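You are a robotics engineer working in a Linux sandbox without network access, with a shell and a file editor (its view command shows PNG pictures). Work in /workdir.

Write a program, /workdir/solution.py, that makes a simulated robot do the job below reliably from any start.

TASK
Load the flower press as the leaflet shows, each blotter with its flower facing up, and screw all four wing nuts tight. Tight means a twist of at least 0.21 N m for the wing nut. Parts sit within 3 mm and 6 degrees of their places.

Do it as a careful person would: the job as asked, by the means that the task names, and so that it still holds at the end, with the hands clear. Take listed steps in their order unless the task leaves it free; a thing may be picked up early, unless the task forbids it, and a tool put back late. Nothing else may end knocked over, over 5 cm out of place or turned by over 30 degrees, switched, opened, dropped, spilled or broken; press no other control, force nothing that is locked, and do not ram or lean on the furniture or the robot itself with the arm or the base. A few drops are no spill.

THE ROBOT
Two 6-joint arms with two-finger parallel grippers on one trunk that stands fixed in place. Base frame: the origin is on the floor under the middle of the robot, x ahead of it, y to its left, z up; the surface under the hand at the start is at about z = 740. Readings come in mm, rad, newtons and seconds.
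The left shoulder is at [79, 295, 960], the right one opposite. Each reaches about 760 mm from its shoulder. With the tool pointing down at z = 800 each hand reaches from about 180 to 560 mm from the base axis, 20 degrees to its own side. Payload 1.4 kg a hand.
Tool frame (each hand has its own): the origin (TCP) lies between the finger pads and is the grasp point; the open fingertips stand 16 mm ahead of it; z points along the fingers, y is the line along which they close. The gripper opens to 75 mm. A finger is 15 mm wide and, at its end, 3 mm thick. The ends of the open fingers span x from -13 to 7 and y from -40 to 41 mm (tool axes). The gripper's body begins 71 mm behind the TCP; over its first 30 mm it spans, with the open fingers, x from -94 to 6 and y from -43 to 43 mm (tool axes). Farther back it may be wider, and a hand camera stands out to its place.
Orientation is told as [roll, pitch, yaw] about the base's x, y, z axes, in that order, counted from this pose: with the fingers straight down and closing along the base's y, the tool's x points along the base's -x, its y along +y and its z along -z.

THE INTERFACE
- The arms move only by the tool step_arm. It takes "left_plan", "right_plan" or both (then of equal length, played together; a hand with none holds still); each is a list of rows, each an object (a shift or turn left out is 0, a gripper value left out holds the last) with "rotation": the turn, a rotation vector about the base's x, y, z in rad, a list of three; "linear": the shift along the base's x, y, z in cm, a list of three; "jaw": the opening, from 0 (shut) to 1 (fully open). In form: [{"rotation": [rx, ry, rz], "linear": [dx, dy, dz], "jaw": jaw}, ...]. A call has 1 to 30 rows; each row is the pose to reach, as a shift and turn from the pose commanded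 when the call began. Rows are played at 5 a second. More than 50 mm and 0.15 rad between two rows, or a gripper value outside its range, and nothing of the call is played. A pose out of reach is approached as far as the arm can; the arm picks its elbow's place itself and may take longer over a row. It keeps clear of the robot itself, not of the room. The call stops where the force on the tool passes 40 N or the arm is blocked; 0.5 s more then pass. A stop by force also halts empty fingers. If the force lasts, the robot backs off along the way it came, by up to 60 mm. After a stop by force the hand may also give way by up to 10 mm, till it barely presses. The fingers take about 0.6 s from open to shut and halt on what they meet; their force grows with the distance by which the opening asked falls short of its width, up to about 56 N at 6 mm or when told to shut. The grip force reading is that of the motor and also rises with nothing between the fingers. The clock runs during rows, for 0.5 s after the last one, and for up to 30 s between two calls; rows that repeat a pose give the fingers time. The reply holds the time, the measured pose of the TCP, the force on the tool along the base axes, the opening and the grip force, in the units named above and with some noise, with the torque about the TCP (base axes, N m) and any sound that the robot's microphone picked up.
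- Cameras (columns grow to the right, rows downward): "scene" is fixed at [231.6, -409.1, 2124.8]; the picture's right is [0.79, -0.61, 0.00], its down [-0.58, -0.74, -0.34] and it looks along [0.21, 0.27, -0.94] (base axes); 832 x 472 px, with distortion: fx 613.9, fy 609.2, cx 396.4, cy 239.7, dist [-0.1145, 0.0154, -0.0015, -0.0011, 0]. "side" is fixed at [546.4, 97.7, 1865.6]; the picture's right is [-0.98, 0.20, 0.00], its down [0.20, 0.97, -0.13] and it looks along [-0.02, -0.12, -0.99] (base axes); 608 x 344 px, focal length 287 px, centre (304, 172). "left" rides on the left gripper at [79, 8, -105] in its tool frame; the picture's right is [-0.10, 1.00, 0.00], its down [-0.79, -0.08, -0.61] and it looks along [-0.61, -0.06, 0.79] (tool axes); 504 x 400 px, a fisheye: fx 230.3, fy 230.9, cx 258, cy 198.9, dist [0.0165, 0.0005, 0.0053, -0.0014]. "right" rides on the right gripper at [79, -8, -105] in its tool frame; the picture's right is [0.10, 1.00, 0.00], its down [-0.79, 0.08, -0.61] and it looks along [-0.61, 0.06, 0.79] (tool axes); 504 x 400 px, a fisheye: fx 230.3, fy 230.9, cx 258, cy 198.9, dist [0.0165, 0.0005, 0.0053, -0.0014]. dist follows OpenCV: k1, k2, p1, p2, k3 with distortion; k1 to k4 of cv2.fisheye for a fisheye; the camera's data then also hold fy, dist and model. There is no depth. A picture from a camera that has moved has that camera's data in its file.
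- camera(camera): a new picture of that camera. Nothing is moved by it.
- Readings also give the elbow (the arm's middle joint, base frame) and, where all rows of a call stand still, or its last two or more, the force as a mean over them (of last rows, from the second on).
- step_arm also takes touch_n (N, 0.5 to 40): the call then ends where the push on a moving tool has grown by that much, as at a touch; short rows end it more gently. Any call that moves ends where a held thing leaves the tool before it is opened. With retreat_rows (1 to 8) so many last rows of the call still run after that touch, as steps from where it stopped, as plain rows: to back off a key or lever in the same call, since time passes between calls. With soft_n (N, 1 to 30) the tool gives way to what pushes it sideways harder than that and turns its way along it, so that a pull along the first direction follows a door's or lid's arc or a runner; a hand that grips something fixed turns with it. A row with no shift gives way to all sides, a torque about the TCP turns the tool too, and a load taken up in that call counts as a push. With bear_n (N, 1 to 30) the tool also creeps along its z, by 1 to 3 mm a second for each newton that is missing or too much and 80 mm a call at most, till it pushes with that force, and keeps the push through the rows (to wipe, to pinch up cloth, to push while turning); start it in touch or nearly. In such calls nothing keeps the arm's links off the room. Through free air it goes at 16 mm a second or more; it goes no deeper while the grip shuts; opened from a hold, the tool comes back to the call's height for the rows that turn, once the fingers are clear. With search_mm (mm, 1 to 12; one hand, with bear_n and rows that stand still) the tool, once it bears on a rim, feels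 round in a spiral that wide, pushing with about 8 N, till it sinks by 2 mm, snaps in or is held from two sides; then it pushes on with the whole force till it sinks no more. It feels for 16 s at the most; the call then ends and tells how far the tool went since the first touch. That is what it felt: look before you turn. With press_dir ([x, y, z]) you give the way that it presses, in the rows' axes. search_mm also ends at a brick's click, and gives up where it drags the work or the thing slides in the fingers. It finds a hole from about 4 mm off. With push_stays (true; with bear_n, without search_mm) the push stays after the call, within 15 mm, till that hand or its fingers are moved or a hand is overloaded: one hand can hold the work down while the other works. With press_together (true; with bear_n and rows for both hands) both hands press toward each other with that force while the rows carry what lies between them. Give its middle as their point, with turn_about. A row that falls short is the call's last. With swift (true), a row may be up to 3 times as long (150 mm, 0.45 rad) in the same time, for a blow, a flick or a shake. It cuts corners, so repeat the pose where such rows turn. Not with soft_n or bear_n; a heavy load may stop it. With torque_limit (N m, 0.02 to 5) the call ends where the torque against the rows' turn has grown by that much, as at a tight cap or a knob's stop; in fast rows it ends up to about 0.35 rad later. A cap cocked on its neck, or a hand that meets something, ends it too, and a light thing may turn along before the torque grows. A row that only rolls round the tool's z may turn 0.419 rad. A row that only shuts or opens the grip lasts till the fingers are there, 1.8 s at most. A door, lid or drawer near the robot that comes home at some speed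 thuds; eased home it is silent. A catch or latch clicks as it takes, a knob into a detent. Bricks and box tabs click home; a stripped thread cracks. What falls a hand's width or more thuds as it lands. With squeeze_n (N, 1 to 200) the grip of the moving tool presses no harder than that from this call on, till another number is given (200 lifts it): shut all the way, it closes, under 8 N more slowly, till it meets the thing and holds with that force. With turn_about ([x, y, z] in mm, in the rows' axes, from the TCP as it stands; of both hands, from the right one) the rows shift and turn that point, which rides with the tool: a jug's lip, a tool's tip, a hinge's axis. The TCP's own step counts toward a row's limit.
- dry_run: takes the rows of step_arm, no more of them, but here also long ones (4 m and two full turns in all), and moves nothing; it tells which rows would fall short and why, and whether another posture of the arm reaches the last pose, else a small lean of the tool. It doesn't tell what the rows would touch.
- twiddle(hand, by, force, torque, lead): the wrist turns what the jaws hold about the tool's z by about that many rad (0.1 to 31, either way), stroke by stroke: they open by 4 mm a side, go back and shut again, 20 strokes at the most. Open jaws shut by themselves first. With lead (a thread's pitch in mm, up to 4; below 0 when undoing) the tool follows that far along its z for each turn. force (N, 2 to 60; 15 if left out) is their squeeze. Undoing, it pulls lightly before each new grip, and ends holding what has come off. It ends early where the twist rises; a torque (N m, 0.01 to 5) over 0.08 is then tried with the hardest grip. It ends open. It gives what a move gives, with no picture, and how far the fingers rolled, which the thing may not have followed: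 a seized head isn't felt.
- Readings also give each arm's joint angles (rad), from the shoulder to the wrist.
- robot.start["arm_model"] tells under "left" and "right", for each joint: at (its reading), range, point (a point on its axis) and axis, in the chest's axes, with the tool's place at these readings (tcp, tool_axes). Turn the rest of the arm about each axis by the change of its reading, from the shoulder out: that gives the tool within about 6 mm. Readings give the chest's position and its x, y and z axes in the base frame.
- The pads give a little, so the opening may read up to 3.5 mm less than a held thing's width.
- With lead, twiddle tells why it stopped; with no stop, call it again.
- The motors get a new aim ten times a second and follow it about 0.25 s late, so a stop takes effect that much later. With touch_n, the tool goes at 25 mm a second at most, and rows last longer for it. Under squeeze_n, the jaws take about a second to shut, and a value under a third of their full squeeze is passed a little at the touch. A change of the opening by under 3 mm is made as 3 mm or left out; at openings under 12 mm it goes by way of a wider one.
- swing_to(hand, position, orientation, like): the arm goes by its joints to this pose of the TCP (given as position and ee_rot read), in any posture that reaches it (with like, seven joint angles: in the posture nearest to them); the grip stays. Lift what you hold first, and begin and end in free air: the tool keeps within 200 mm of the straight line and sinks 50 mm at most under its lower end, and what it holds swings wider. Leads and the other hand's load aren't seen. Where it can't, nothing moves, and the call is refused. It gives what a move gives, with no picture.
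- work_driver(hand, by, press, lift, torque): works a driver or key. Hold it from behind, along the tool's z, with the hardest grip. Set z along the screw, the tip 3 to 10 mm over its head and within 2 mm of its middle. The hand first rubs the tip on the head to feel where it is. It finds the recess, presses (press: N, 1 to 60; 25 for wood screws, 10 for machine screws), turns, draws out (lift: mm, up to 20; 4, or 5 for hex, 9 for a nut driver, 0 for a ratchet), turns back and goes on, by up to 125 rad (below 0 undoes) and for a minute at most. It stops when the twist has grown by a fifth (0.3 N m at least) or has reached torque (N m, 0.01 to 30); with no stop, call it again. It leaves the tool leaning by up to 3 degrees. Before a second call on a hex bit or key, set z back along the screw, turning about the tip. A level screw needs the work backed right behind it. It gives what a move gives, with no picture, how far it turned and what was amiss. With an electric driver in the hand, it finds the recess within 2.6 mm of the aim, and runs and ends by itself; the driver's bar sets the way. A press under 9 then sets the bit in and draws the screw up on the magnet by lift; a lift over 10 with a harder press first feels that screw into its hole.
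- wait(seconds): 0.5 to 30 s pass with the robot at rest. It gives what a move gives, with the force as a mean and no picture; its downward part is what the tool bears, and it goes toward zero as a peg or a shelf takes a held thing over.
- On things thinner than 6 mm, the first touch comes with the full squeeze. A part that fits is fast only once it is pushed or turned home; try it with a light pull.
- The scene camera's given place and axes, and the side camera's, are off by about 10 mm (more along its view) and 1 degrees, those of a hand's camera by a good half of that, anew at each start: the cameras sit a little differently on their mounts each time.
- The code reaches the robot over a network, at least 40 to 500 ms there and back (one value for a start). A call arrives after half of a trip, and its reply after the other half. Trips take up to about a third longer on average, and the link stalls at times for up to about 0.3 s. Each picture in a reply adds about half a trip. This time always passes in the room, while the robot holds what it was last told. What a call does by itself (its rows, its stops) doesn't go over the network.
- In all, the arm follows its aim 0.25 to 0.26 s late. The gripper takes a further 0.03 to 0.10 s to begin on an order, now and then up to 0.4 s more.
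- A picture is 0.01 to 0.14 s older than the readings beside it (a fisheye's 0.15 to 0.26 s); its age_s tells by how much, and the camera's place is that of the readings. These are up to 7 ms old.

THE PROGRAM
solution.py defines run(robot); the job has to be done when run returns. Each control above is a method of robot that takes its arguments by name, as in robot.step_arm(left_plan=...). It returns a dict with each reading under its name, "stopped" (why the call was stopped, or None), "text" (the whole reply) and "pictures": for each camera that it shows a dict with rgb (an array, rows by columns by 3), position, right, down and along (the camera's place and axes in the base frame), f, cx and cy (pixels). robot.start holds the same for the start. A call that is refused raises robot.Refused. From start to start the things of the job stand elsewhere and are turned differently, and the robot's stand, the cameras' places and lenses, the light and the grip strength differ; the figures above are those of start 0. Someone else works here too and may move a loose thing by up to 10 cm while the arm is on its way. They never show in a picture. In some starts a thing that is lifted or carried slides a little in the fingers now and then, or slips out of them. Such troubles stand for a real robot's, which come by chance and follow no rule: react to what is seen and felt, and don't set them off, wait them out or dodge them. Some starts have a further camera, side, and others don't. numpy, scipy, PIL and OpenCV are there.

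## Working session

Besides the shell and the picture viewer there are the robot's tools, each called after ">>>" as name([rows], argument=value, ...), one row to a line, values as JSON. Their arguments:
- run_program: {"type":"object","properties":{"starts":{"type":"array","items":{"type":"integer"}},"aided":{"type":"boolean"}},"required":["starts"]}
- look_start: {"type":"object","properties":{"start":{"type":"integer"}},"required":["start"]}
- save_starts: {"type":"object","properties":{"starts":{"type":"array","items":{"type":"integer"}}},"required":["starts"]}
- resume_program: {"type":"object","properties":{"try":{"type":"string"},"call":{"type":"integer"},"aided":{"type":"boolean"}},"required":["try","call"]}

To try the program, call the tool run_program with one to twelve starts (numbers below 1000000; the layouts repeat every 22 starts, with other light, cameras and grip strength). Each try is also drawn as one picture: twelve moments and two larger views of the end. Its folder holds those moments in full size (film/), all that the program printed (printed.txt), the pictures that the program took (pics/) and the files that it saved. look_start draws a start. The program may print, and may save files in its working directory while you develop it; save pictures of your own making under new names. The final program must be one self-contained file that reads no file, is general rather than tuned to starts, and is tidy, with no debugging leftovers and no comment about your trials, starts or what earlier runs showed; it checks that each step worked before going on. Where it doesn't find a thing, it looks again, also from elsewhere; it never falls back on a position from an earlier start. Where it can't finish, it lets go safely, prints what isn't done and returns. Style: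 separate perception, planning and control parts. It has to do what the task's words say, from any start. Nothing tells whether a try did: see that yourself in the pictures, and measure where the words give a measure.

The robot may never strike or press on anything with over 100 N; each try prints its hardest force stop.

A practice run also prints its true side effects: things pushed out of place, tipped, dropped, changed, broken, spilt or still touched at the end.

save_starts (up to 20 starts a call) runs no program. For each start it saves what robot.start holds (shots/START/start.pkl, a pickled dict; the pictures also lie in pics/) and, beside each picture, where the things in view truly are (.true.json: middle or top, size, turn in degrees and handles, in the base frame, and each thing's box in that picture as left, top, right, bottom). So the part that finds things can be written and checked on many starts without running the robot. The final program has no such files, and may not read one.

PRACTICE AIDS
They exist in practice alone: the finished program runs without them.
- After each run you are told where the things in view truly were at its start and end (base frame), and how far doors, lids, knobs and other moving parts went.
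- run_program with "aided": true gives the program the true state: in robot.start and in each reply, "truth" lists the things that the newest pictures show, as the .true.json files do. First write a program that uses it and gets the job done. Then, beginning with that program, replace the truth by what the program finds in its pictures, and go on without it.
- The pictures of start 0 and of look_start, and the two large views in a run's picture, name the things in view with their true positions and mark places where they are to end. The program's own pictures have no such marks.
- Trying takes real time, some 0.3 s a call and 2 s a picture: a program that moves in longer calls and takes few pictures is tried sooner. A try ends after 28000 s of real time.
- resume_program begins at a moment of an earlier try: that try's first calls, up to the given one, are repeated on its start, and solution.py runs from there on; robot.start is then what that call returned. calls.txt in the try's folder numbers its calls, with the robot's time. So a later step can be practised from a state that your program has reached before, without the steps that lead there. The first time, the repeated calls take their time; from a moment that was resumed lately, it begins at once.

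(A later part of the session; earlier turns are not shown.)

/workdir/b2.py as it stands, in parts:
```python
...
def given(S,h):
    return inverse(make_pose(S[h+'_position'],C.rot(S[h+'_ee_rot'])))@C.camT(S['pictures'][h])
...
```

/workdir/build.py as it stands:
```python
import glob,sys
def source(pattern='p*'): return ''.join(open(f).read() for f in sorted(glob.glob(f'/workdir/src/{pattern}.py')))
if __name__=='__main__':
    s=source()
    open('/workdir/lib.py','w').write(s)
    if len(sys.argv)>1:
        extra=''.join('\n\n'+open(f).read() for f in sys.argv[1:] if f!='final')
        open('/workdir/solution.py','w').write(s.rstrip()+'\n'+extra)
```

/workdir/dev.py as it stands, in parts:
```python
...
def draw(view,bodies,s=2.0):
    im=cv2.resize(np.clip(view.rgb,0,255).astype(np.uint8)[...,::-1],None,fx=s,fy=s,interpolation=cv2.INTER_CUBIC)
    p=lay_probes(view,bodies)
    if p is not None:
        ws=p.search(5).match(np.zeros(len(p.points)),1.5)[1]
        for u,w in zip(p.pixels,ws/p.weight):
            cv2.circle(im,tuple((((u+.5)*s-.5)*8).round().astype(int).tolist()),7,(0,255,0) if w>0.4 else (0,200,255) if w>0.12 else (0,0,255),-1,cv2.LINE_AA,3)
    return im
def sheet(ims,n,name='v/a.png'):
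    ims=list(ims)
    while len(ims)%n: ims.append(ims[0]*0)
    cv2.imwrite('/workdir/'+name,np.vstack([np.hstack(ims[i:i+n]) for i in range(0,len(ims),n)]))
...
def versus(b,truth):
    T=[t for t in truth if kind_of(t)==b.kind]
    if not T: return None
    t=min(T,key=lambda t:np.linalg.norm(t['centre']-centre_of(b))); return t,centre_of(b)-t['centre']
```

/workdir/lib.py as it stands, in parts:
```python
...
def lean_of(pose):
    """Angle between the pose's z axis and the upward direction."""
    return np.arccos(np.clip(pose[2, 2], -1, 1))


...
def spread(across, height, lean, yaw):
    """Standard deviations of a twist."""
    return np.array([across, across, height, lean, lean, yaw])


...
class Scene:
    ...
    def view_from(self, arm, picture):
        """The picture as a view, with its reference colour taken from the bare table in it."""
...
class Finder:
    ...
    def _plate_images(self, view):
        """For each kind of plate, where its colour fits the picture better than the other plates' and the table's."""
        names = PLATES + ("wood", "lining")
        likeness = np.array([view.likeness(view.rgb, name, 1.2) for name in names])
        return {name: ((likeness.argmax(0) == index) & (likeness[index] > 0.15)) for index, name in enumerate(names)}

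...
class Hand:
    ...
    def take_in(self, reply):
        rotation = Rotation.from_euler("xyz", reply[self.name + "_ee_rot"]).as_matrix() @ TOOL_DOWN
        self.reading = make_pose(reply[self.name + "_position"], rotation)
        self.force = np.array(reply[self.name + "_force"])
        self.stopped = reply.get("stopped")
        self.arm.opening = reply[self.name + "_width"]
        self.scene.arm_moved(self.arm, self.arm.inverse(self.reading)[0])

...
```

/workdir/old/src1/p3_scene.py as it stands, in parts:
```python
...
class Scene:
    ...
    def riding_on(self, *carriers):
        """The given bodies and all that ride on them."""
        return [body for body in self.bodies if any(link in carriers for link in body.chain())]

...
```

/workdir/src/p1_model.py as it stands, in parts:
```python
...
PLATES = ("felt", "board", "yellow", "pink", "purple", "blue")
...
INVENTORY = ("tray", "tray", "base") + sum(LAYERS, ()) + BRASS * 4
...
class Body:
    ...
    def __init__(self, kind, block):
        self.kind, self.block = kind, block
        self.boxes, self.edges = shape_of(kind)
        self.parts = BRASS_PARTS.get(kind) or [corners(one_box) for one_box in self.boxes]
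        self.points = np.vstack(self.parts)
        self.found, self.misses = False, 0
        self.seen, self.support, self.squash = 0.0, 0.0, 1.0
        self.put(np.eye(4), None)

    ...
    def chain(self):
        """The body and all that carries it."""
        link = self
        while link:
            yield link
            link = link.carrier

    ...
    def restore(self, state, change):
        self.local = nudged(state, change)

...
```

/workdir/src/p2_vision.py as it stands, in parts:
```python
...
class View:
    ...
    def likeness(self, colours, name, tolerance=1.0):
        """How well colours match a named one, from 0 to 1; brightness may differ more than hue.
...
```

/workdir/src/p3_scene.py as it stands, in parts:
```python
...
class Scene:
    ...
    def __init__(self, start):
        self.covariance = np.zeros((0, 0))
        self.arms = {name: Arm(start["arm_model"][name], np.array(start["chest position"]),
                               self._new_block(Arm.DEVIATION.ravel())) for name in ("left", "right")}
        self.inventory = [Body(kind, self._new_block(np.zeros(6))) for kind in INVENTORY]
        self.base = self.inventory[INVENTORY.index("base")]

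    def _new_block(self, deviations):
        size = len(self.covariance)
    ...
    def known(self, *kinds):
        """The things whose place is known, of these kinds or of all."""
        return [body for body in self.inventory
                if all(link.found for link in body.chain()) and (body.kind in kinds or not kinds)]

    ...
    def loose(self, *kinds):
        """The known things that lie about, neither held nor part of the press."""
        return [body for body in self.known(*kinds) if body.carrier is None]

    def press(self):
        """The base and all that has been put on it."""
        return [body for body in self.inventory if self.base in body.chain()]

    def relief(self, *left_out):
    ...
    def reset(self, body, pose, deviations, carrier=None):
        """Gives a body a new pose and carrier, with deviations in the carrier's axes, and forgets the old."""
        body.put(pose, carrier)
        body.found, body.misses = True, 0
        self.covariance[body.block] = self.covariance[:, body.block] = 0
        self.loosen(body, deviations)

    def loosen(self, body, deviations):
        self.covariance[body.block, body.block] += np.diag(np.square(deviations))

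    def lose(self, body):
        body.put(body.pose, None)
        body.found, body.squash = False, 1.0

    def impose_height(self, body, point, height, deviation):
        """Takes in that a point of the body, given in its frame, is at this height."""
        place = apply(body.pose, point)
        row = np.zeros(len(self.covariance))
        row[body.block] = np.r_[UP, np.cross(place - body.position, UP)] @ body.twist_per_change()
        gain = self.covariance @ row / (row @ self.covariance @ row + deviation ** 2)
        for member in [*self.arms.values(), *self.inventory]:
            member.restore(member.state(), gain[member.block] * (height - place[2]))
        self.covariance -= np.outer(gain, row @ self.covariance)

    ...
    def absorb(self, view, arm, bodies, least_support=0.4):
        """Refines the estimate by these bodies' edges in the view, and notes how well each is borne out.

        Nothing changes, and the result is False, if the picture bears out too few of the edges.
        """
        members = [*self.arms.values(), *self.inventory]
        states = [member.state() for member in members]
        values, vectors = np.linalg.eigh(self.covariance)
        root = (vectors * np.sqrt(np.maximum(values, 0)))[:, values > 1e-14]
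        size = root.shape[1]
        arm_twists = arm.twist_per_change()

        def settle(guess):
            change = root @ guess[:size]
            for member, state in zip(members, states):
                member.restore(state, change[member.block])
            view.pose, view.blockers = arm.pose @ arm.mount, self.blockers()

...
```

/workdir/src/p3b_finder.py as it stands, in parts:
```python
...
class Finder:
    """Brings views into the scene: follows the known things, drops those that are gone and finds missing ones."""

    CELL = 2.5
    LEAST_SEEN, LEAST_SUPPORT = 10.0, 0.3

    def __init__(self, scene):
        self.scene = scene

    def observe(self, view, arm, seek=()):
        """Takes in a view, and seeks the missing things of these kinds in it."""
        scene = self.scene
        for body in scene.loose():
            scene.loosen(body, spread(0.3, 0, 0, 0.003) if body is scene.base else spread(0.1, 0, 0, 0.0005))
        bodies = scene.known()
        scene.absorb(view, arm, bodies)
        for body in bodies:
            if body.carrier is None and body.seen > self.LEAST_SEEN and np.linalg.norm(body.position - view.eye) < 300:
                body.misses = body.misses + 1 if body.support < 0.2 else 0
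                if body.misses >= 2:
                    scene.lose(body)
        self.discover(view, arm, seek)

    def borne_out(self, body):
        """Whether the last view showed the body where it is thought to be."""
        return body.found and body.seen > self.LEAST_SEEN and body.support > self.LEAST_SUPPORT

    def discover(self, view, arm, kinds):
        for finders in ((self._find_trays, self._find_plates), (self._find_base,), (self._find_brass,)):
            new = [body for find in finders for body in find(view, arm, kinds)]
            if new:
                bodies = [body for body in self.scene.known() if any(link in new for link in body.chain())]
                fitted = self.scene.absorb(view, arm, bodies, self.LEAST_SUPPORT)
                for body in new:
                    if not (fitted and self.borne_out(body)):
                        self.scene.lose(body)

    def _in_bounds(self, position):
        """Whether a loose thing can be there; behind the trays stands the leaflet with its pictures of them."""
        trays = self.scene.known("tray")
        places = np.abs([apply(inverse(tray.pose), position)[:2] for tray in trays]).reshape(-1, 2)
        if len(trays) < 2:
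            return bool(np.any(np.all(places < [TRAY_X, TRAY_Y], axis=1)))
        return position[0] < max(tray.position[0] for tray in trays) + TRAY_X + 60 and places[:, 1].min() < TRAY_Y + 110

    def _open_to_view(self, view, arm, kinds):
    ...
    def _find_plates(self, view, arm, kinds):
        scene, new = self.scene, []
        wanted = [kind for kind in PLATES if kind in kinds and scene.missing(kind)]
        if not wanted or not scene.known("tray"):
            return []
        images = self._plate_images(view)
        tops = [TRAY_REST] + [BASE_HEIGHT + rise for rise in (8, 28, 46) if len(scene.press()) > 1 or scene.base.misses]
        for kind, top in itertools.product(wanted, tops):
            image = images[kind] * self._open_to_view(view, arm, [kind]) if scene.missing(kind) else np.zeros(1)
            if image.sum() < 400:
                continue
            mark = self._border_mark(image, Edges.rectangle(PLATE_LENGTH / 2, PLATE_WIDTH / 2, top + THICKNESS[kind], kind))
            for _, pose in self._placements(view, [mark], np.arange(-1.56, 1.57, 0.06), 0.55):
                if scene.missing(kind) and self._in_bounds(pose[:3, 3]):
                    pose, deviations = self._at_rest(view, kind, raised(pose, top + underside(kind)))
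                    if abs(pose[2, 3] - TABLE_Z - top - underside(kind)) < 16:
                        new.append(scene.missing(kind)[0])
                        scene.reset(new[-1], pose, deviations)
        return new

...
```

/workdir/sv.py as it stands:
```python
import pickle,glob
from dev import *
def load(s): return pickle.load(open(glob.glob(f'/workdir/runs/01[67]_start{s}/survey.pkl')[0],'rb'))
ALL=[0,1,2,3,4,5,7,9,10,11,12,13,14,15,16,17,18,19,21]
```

View /workdir/v/a.png

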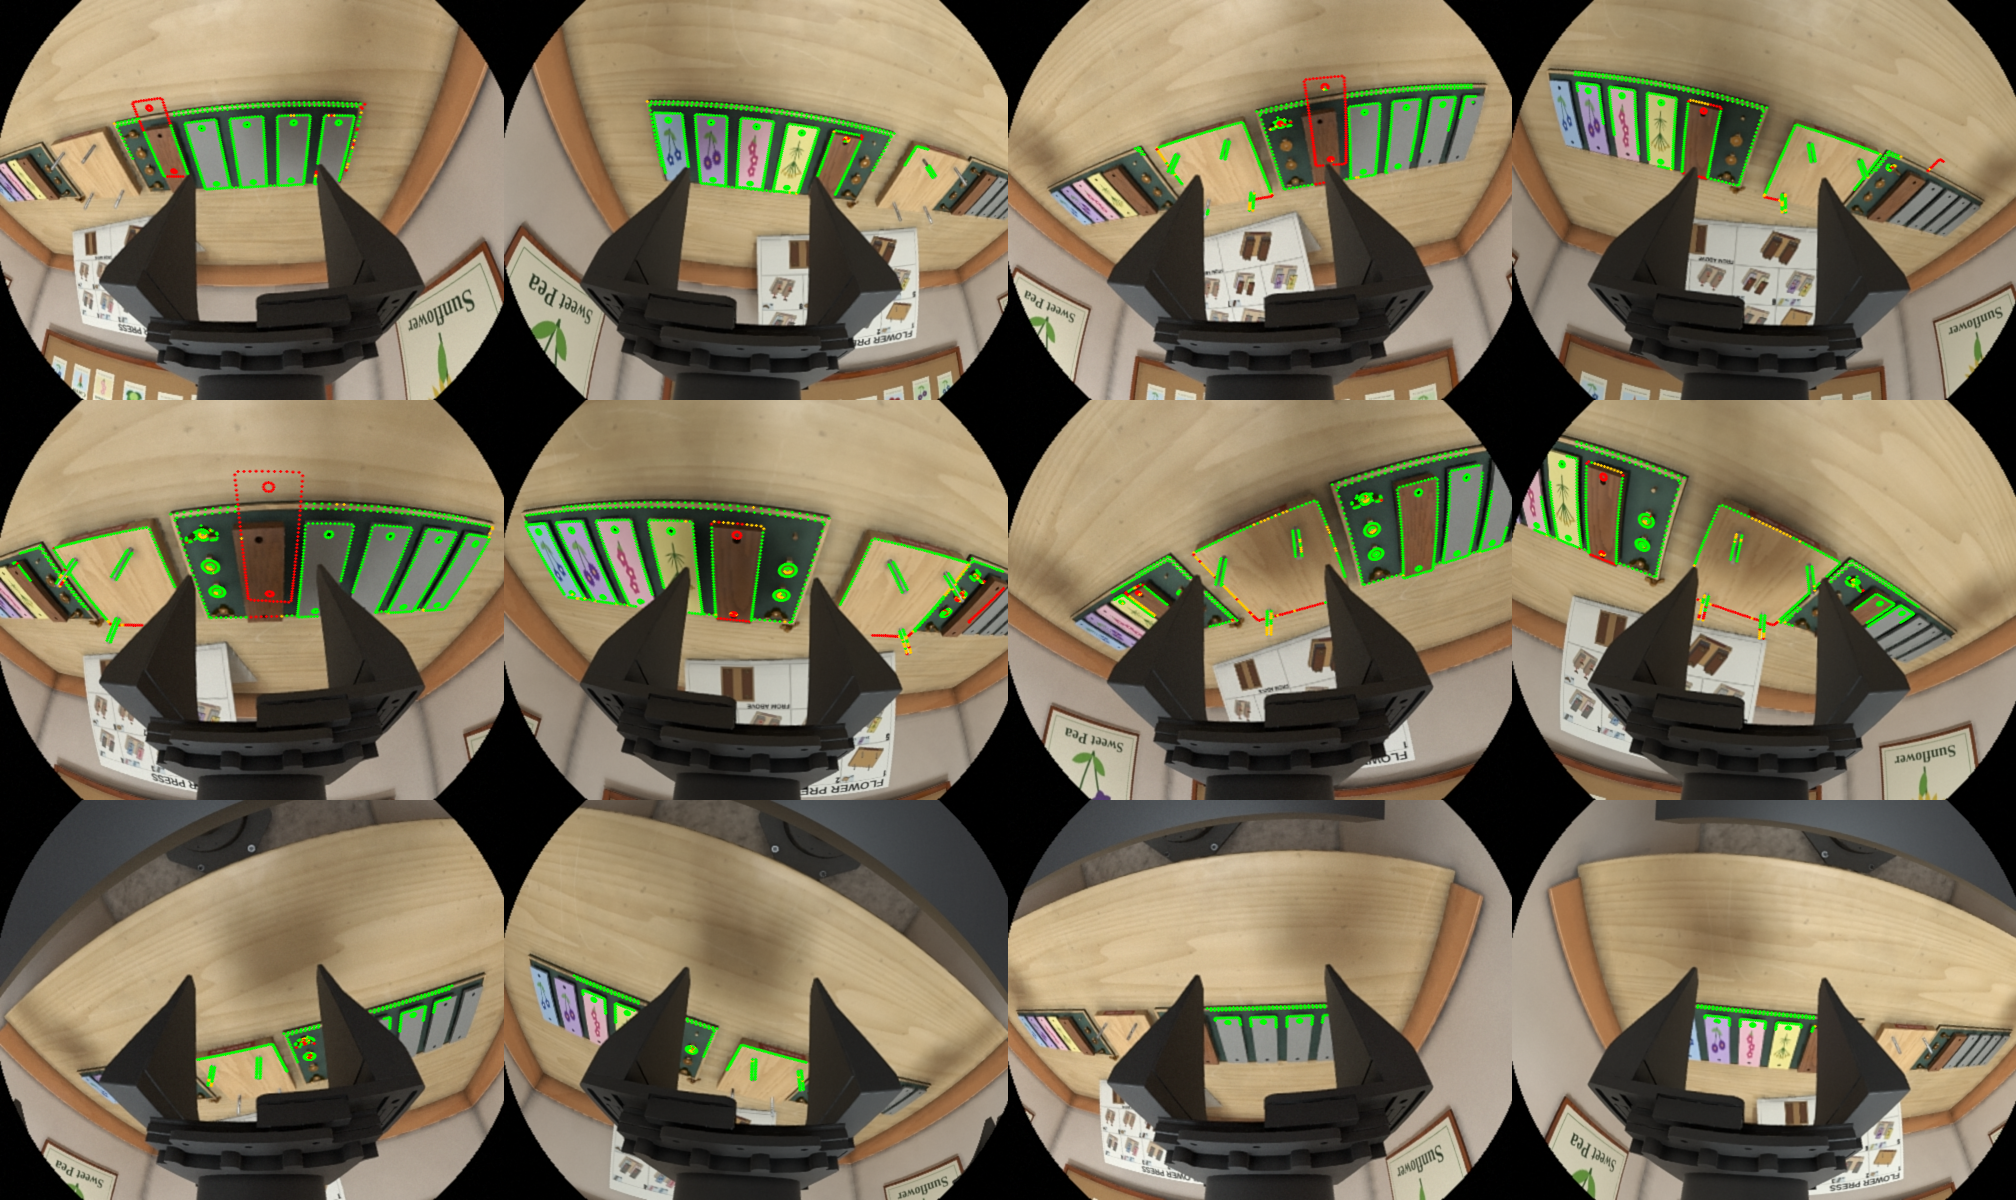

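```bash
cd /workdir; python - <<'E'
p='/workdir/src/p3b_finder.py'; s=open(p).read()
a=s.index('    def observe'); b=s.index('    def _in_bounds')
s=s[:a]+'''    def observe(self, view, arm, seek=()):
        """Takes in a view, and seeks the missing things of these kinds in it."""
        scene = self.scene
        for body in scene.loose():
            scene.loosen(body, spread(0.3, 0, 0, 0.003) if body is scene.base else spread(0.1, 0, 0, 0.0005))
        scene.absorb(view, arm, scene.known())
        for body in scene.known():
            near = np.linalg.norm(body.position - view.eye) < 300
            if body.carrier in (None, arm) and body.seen > self.LEAST_SEEN and near:
                if body.support < self.GOOD_SUPPORT.get(body.kind, 0.6):
                    self._refit(view, arm, body)
                body.misses = body.misses + 1 if body.support < 0.25 else 0
                if body.misses >= 2 and body.carrier is None:
                    scene.lose(body)
        self.discover(view, arm, seek)

    def _refit(self, view, arm, body):
        """Lets a body that fits badly shift, and keeps the outcome if it fits much better."""
        scene, memento, before = self.scene, self.scene.memento(), (body.seen, body.support)
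        scene.loosen(body, body.freedom)
        if not (scene.absorb(view, arm, scene.riding_on(body)) and body.support > before[1] + 0.12 and body.seen > 0.7 * before[0]):
            scene.go_back(memento)
            view.pose, (body.seen, body.support) = arm.pose @ arm.mount, before

    def borne_out(self, body):
        """Whether the last view showed the body where it is thought to be."""
        return body.found and body.seen > self.LEAST_SEEN and body.support > self.LEAST_SUPPORT

    def discover(self, view, arm, kinds):
        for find in (self._find_trays, self._find_plates, self._find_base, self._find_brass):
            for body in find(view, arm, kinds):
                least = self.GOOD_SUPPORT.get(body.kind, 0.6) - 0.15
                if not (self.scene.absorb(view, arm, self.scene.riding_on(body), least) and self.borne_out(body)):
                    self.scene.lose(body)

'''+s[b:]
s=s.replace('''    LEAST_SEEN, LEAST_SUPPORT = 10.0, 0.3
''','''    LEAST_SEEN, LEAST_SUPPORT = 10.0, 0.3
    GOOD_SUPPORT = {"tray": 0.5, "base": 0.45, "nut": 0.45}
''')
open(p,'w').write(s)
p='/workdir/src/p3_scene.py'; s=open(p).read()
s=s.replace('''    def press(self):
        """The base and all that has been put on it."""
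        return [body for body in self.inventory if self.base in body.chain()]
''','''    def riding_on(self, carrier):
        """The body and all that has been put on it."""
        return [body for body in self.inventory if carrier in body.chain()]
''')
s=s.replace('''        body.found, body.misses = True, 0
''','''        body.found, body.misses = True, 0
        body.freedom = np.maximum(deviations, spread(4, 4, 0.12, 0.08) if isinstance(carrier, Arm) else spread(4, 0, 0, 0.05))
''')
s=s.replace('''    def impose_height(''','''    def memento(self):
        return self.covariance.copy(), [member.state() for member in self.members]

    def go_back(self, memento, change=None):
        """Returns to an earlier estimate, with a change of its states if one is given."""
        self.covariance = memento[0].copy()
        change = np.zeros(len(self.covariance)) if change is None else change
        for member, state in zip(self.members, memento[1]):
            member.restore(state, change[member.block])

    def impose_height(''')
s=s.replace('''        for member in [*self.arms.values(), *self.inventory]:
            member.restore(member.state(), gain[member.block] * (height - place[2]))
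''','''        self.go_back(self.memento(), gain * (height - place[2]))
''')
s=s.replace('''        members = [*self.arms.values(), *self.inventory]
        states = [member.state() for member in members]
''','''        memento = self.memento()
''')
s=s.replace('''            change = root @ guess[:size]
            for member, state in zip(members, states):
                member.restore(state, change[member.block])
''','''            self.go_back(memento, root @ guess[:size])
''')
s=s.replace('''        self.base = self.inventory[INVENTORY.index("base")]
''','''        self.base = self.inventory[INVENTORY.index("base")]
        self.members = [*self.arms.values(), *self.inventory]
''')
open(p,'w').write(s)
p='/workdir/src/p3b_finder.py'; s=open(p).read()
s=s.replace('scene.press()','scene.riding_on(scene.base)')
open(p,'w').write(s)
p='/workdir/src/p1_model.py'; s=open(p).read()
s=s.replace('''        self.found, self.misses = False, 0
''','''        self.found, self.misses, self.freedom = False, 0, np.zeros(6)
''')
open(p,'w').write(s)
p='/workdir/d5.py'; s=open(p).read()
s=s.replace('''    bad=[]
''','''    bad=[]; shift=np.median([versus(b,truth)[1] for b in sc.known(*PLATES) if versus(b,truth)],0)*[1,1,0]
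''').replace('t,e=r; ','t,e=r; e=e-shift; ')
s=s.replace('''def go(''','''_id=Finder.identify
def ident(self,si,spot,kinds):
    r=_id(self,si,spot,kinds)
    if VERB: print('    spot',spot.round(),'%.2f'%r[0],r[1],'lean %.0f'%np.degrees(lean_of(r[2])),r[3][2])
    return r
Finder.identify=ident; VERB=len(sys.argv)>1 and ',' not in sys.argv[1]
def go(''')
open(p,'w').write(s)
E
export OMP_NUM_THREADS=1; python build.py; python d5.py 0
```

```text
+Tbffff [175.58 151.87 114.68] tr0.84 fe0.89 fe0.93 fe0.89 fe0.84 bo0.69
+BTbbppy [176.19 153.35 114.08] tr0.86 ba0.94 pi0.92 bl0.93 ye0.79 pu0.89 bo0.52
+ [192.12 169.22 130.43] tr0.84 ba0.78 fe0.93 fe0.98 fe0.99 bo0.56
+ [168.99 150.42 114.6 ] tr0.83 tr0.86 ba0.83 pi0.96 ye0.94 pu0.95 bo0.52
    spot [474. 124. 754.] 0.45 nut lean 0 0.1
    spot [511. 125. 759.] 0.59 washer lean 0 0.1
    spot [550. 125. 759.] 0.48 washer lean 0 0.1
    spot [594. 123. 754.] 0.39 nut lean 0 0.1
+ww [180.3  158.39 121.12] tr0.89 tr0.79 ba0.81 fe0.74 fe0.97 fe0.96 fe0.89 bo0.82 wa0.82 wa0.85
    spot [ 494. -244.  755.] -0.05 nut lean 122 1.0
    spot [ 511. -148.  759.] 0.81 washer lean 0 0.1
    spot [ 507. -265.  762.] 0.02 nut lean 0 1.0
    spot [ 551. -148.  759.] 0.64 washer lean 0 0.1
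    spot [ 594. -147.  754.] 0.41 nut lean 0 0.1
    spot [ 621. -127.  755.] 0.37 washer lean 0 1.0
+ww [173.22 153.49 117.57] tr0.95 tr0.87 ba0.71 pi0.96 bl0.90 ye0.89 pu0.90 bo0.92 bo0.41 wa0.23 wa0.50 wa0.83 wa0.78
    spot [474. 122. 754.] 0.57 nut lean 0 0.1
    spot [594. 123. 753.] 0.44 nut lean 0 0.1
+n [179.01 157.07 120.5 ] tr0.93 tr0.89 ba0.49 fe0.96 fe0.91 ye0.78 bo0.94 bo0.45 wa0.84 nu0.75 wa0.88
    spot [ 525. -245.  751.] -0.21 nut lean 0 1.0
+ [188.32 166.06 125.8 ] tr0.91 tr0.87 ba0.54 fe0.96 pi0.91 ye0.92 bo0.97 bo0.50 nu0.62 wa0.83 wa0.83
+ [183.34 161.76 123.88] tr0.83 ba0.85 fe0.97 wa0.56 nu0.48
+ [174.6  153.54 115.21] tr0.84 ba0.82 pi0.85 ye0.85 wa0.55
+ [188.39 164.81 126.  ] tr0.77 fe0.92 fe0.92 fe0.95
+ [188.85 165.07 123.76] tr0.80 pi0.86 ye0.82 pu0.91
+ [160.6  136.26  99.29] tr0.84 fe0.79 fe0.81 fe0.85 fe0.94 bo0.76 wa0.67 nu0.54 wa0.50
    spot [ 516. -291.  753.] -0.54 washer lean 0 1.0
    spot [ 556. -275.  763.] -0.11 washer lean 0 1.0
+ [150.03 127.92  92.99] tr0.81 ba0.83 pi0.76 bl0.93 ye0.63 pu0.88 bo0.45 wa0.79 wa0.74
0 +Tbffff +BTbbppy + + +ww +ww +n + + + + + + + | missing ['nut', 'nut', 'nut'] bad [('board', [-25, -1, 0], 'lean 0/0')] 0.6s
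```

```bash
cd /workdir; cat > d6.py <<'E'
import sys; args=sys.argv[1:]; sys.argv=['x','0,0']
from d5 import *
pal={'felt':(128,128,128),'board':(30,60,140),'yellow':(0,255,255),'pink':(200,150,255),'purple':(200,0,130),'blue':(255,120,0),'wood':(150,200,220),'lining':(40,80,20)}
ims=[]
for a in args:
    s,i=map(int,a.split(':')); sc,H,fd,order=go(s); d=order[i]; h=H[d['hand']]; h.take_in(d['reply']); v=sc.view_from(h.arm,d['picture']); sc.absorb(v,h.arm,sc.known())
    im=np.zeros(v.rgb.shape,np.uint8)
    for k,m in fd._plate_images(v).items(): im[m]=pal[k]
    b=(v.likeness(v.rgb,'nut')*255).astype(np.uint8)
    ims+=[draw(v,sc.known(),1.3)[60:360]]+[cv2.resize(x,None,fx=1.3,fy=1.3)[60:360] for x in (im,np.dstack([b]*3))]
sheet(ims,3)
E
export OMP_NUM_THREADS=1; python d6.py 0:0 0:4 0:5 15:4 | cut -c1-300
```

```text
0 +Tbffff +BTbbppy + + +ww +ww +n + + + + + + + | missing ['nut', 'nut', 'nut'] bad [('board', [-25, -1, 0], 'lean 0/0')] 0.6s
0 +Tbffff +BTbbppy + + +ww +ww +n + + + + + + + | missing ['nut', 'nut', 'nut'] bad [('board', [-25, -1, 0], 'lean 0/0')] 0.6s
0 +Tbffff +BTbbppy + + +ww +ww +n + + + + + + + | missing ['nut', 'nut', 'nut'] bad [('board', [-25, -1, 0], 'lean 0/0')] 0.6s
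15 +Tbffff +Tbbppy +Bw +w +nw +nw + +n + + + + + + | missing ['nut'] bad [('felt', [-5, 1, 0], 'lean 0/0'), ('felt', [-4, 1, 0], 'lean 0/0'), ('blue', [5, 0, 0], 'lean 0/0'), ('felt', [-5, 1, 0], 'lean 0/0'), ('purple', [4, -1, 0], 'lean 0/0'), ('nut', [-13, -244, 2], 'lean 0/90'), ('nut', [-133, -2
```

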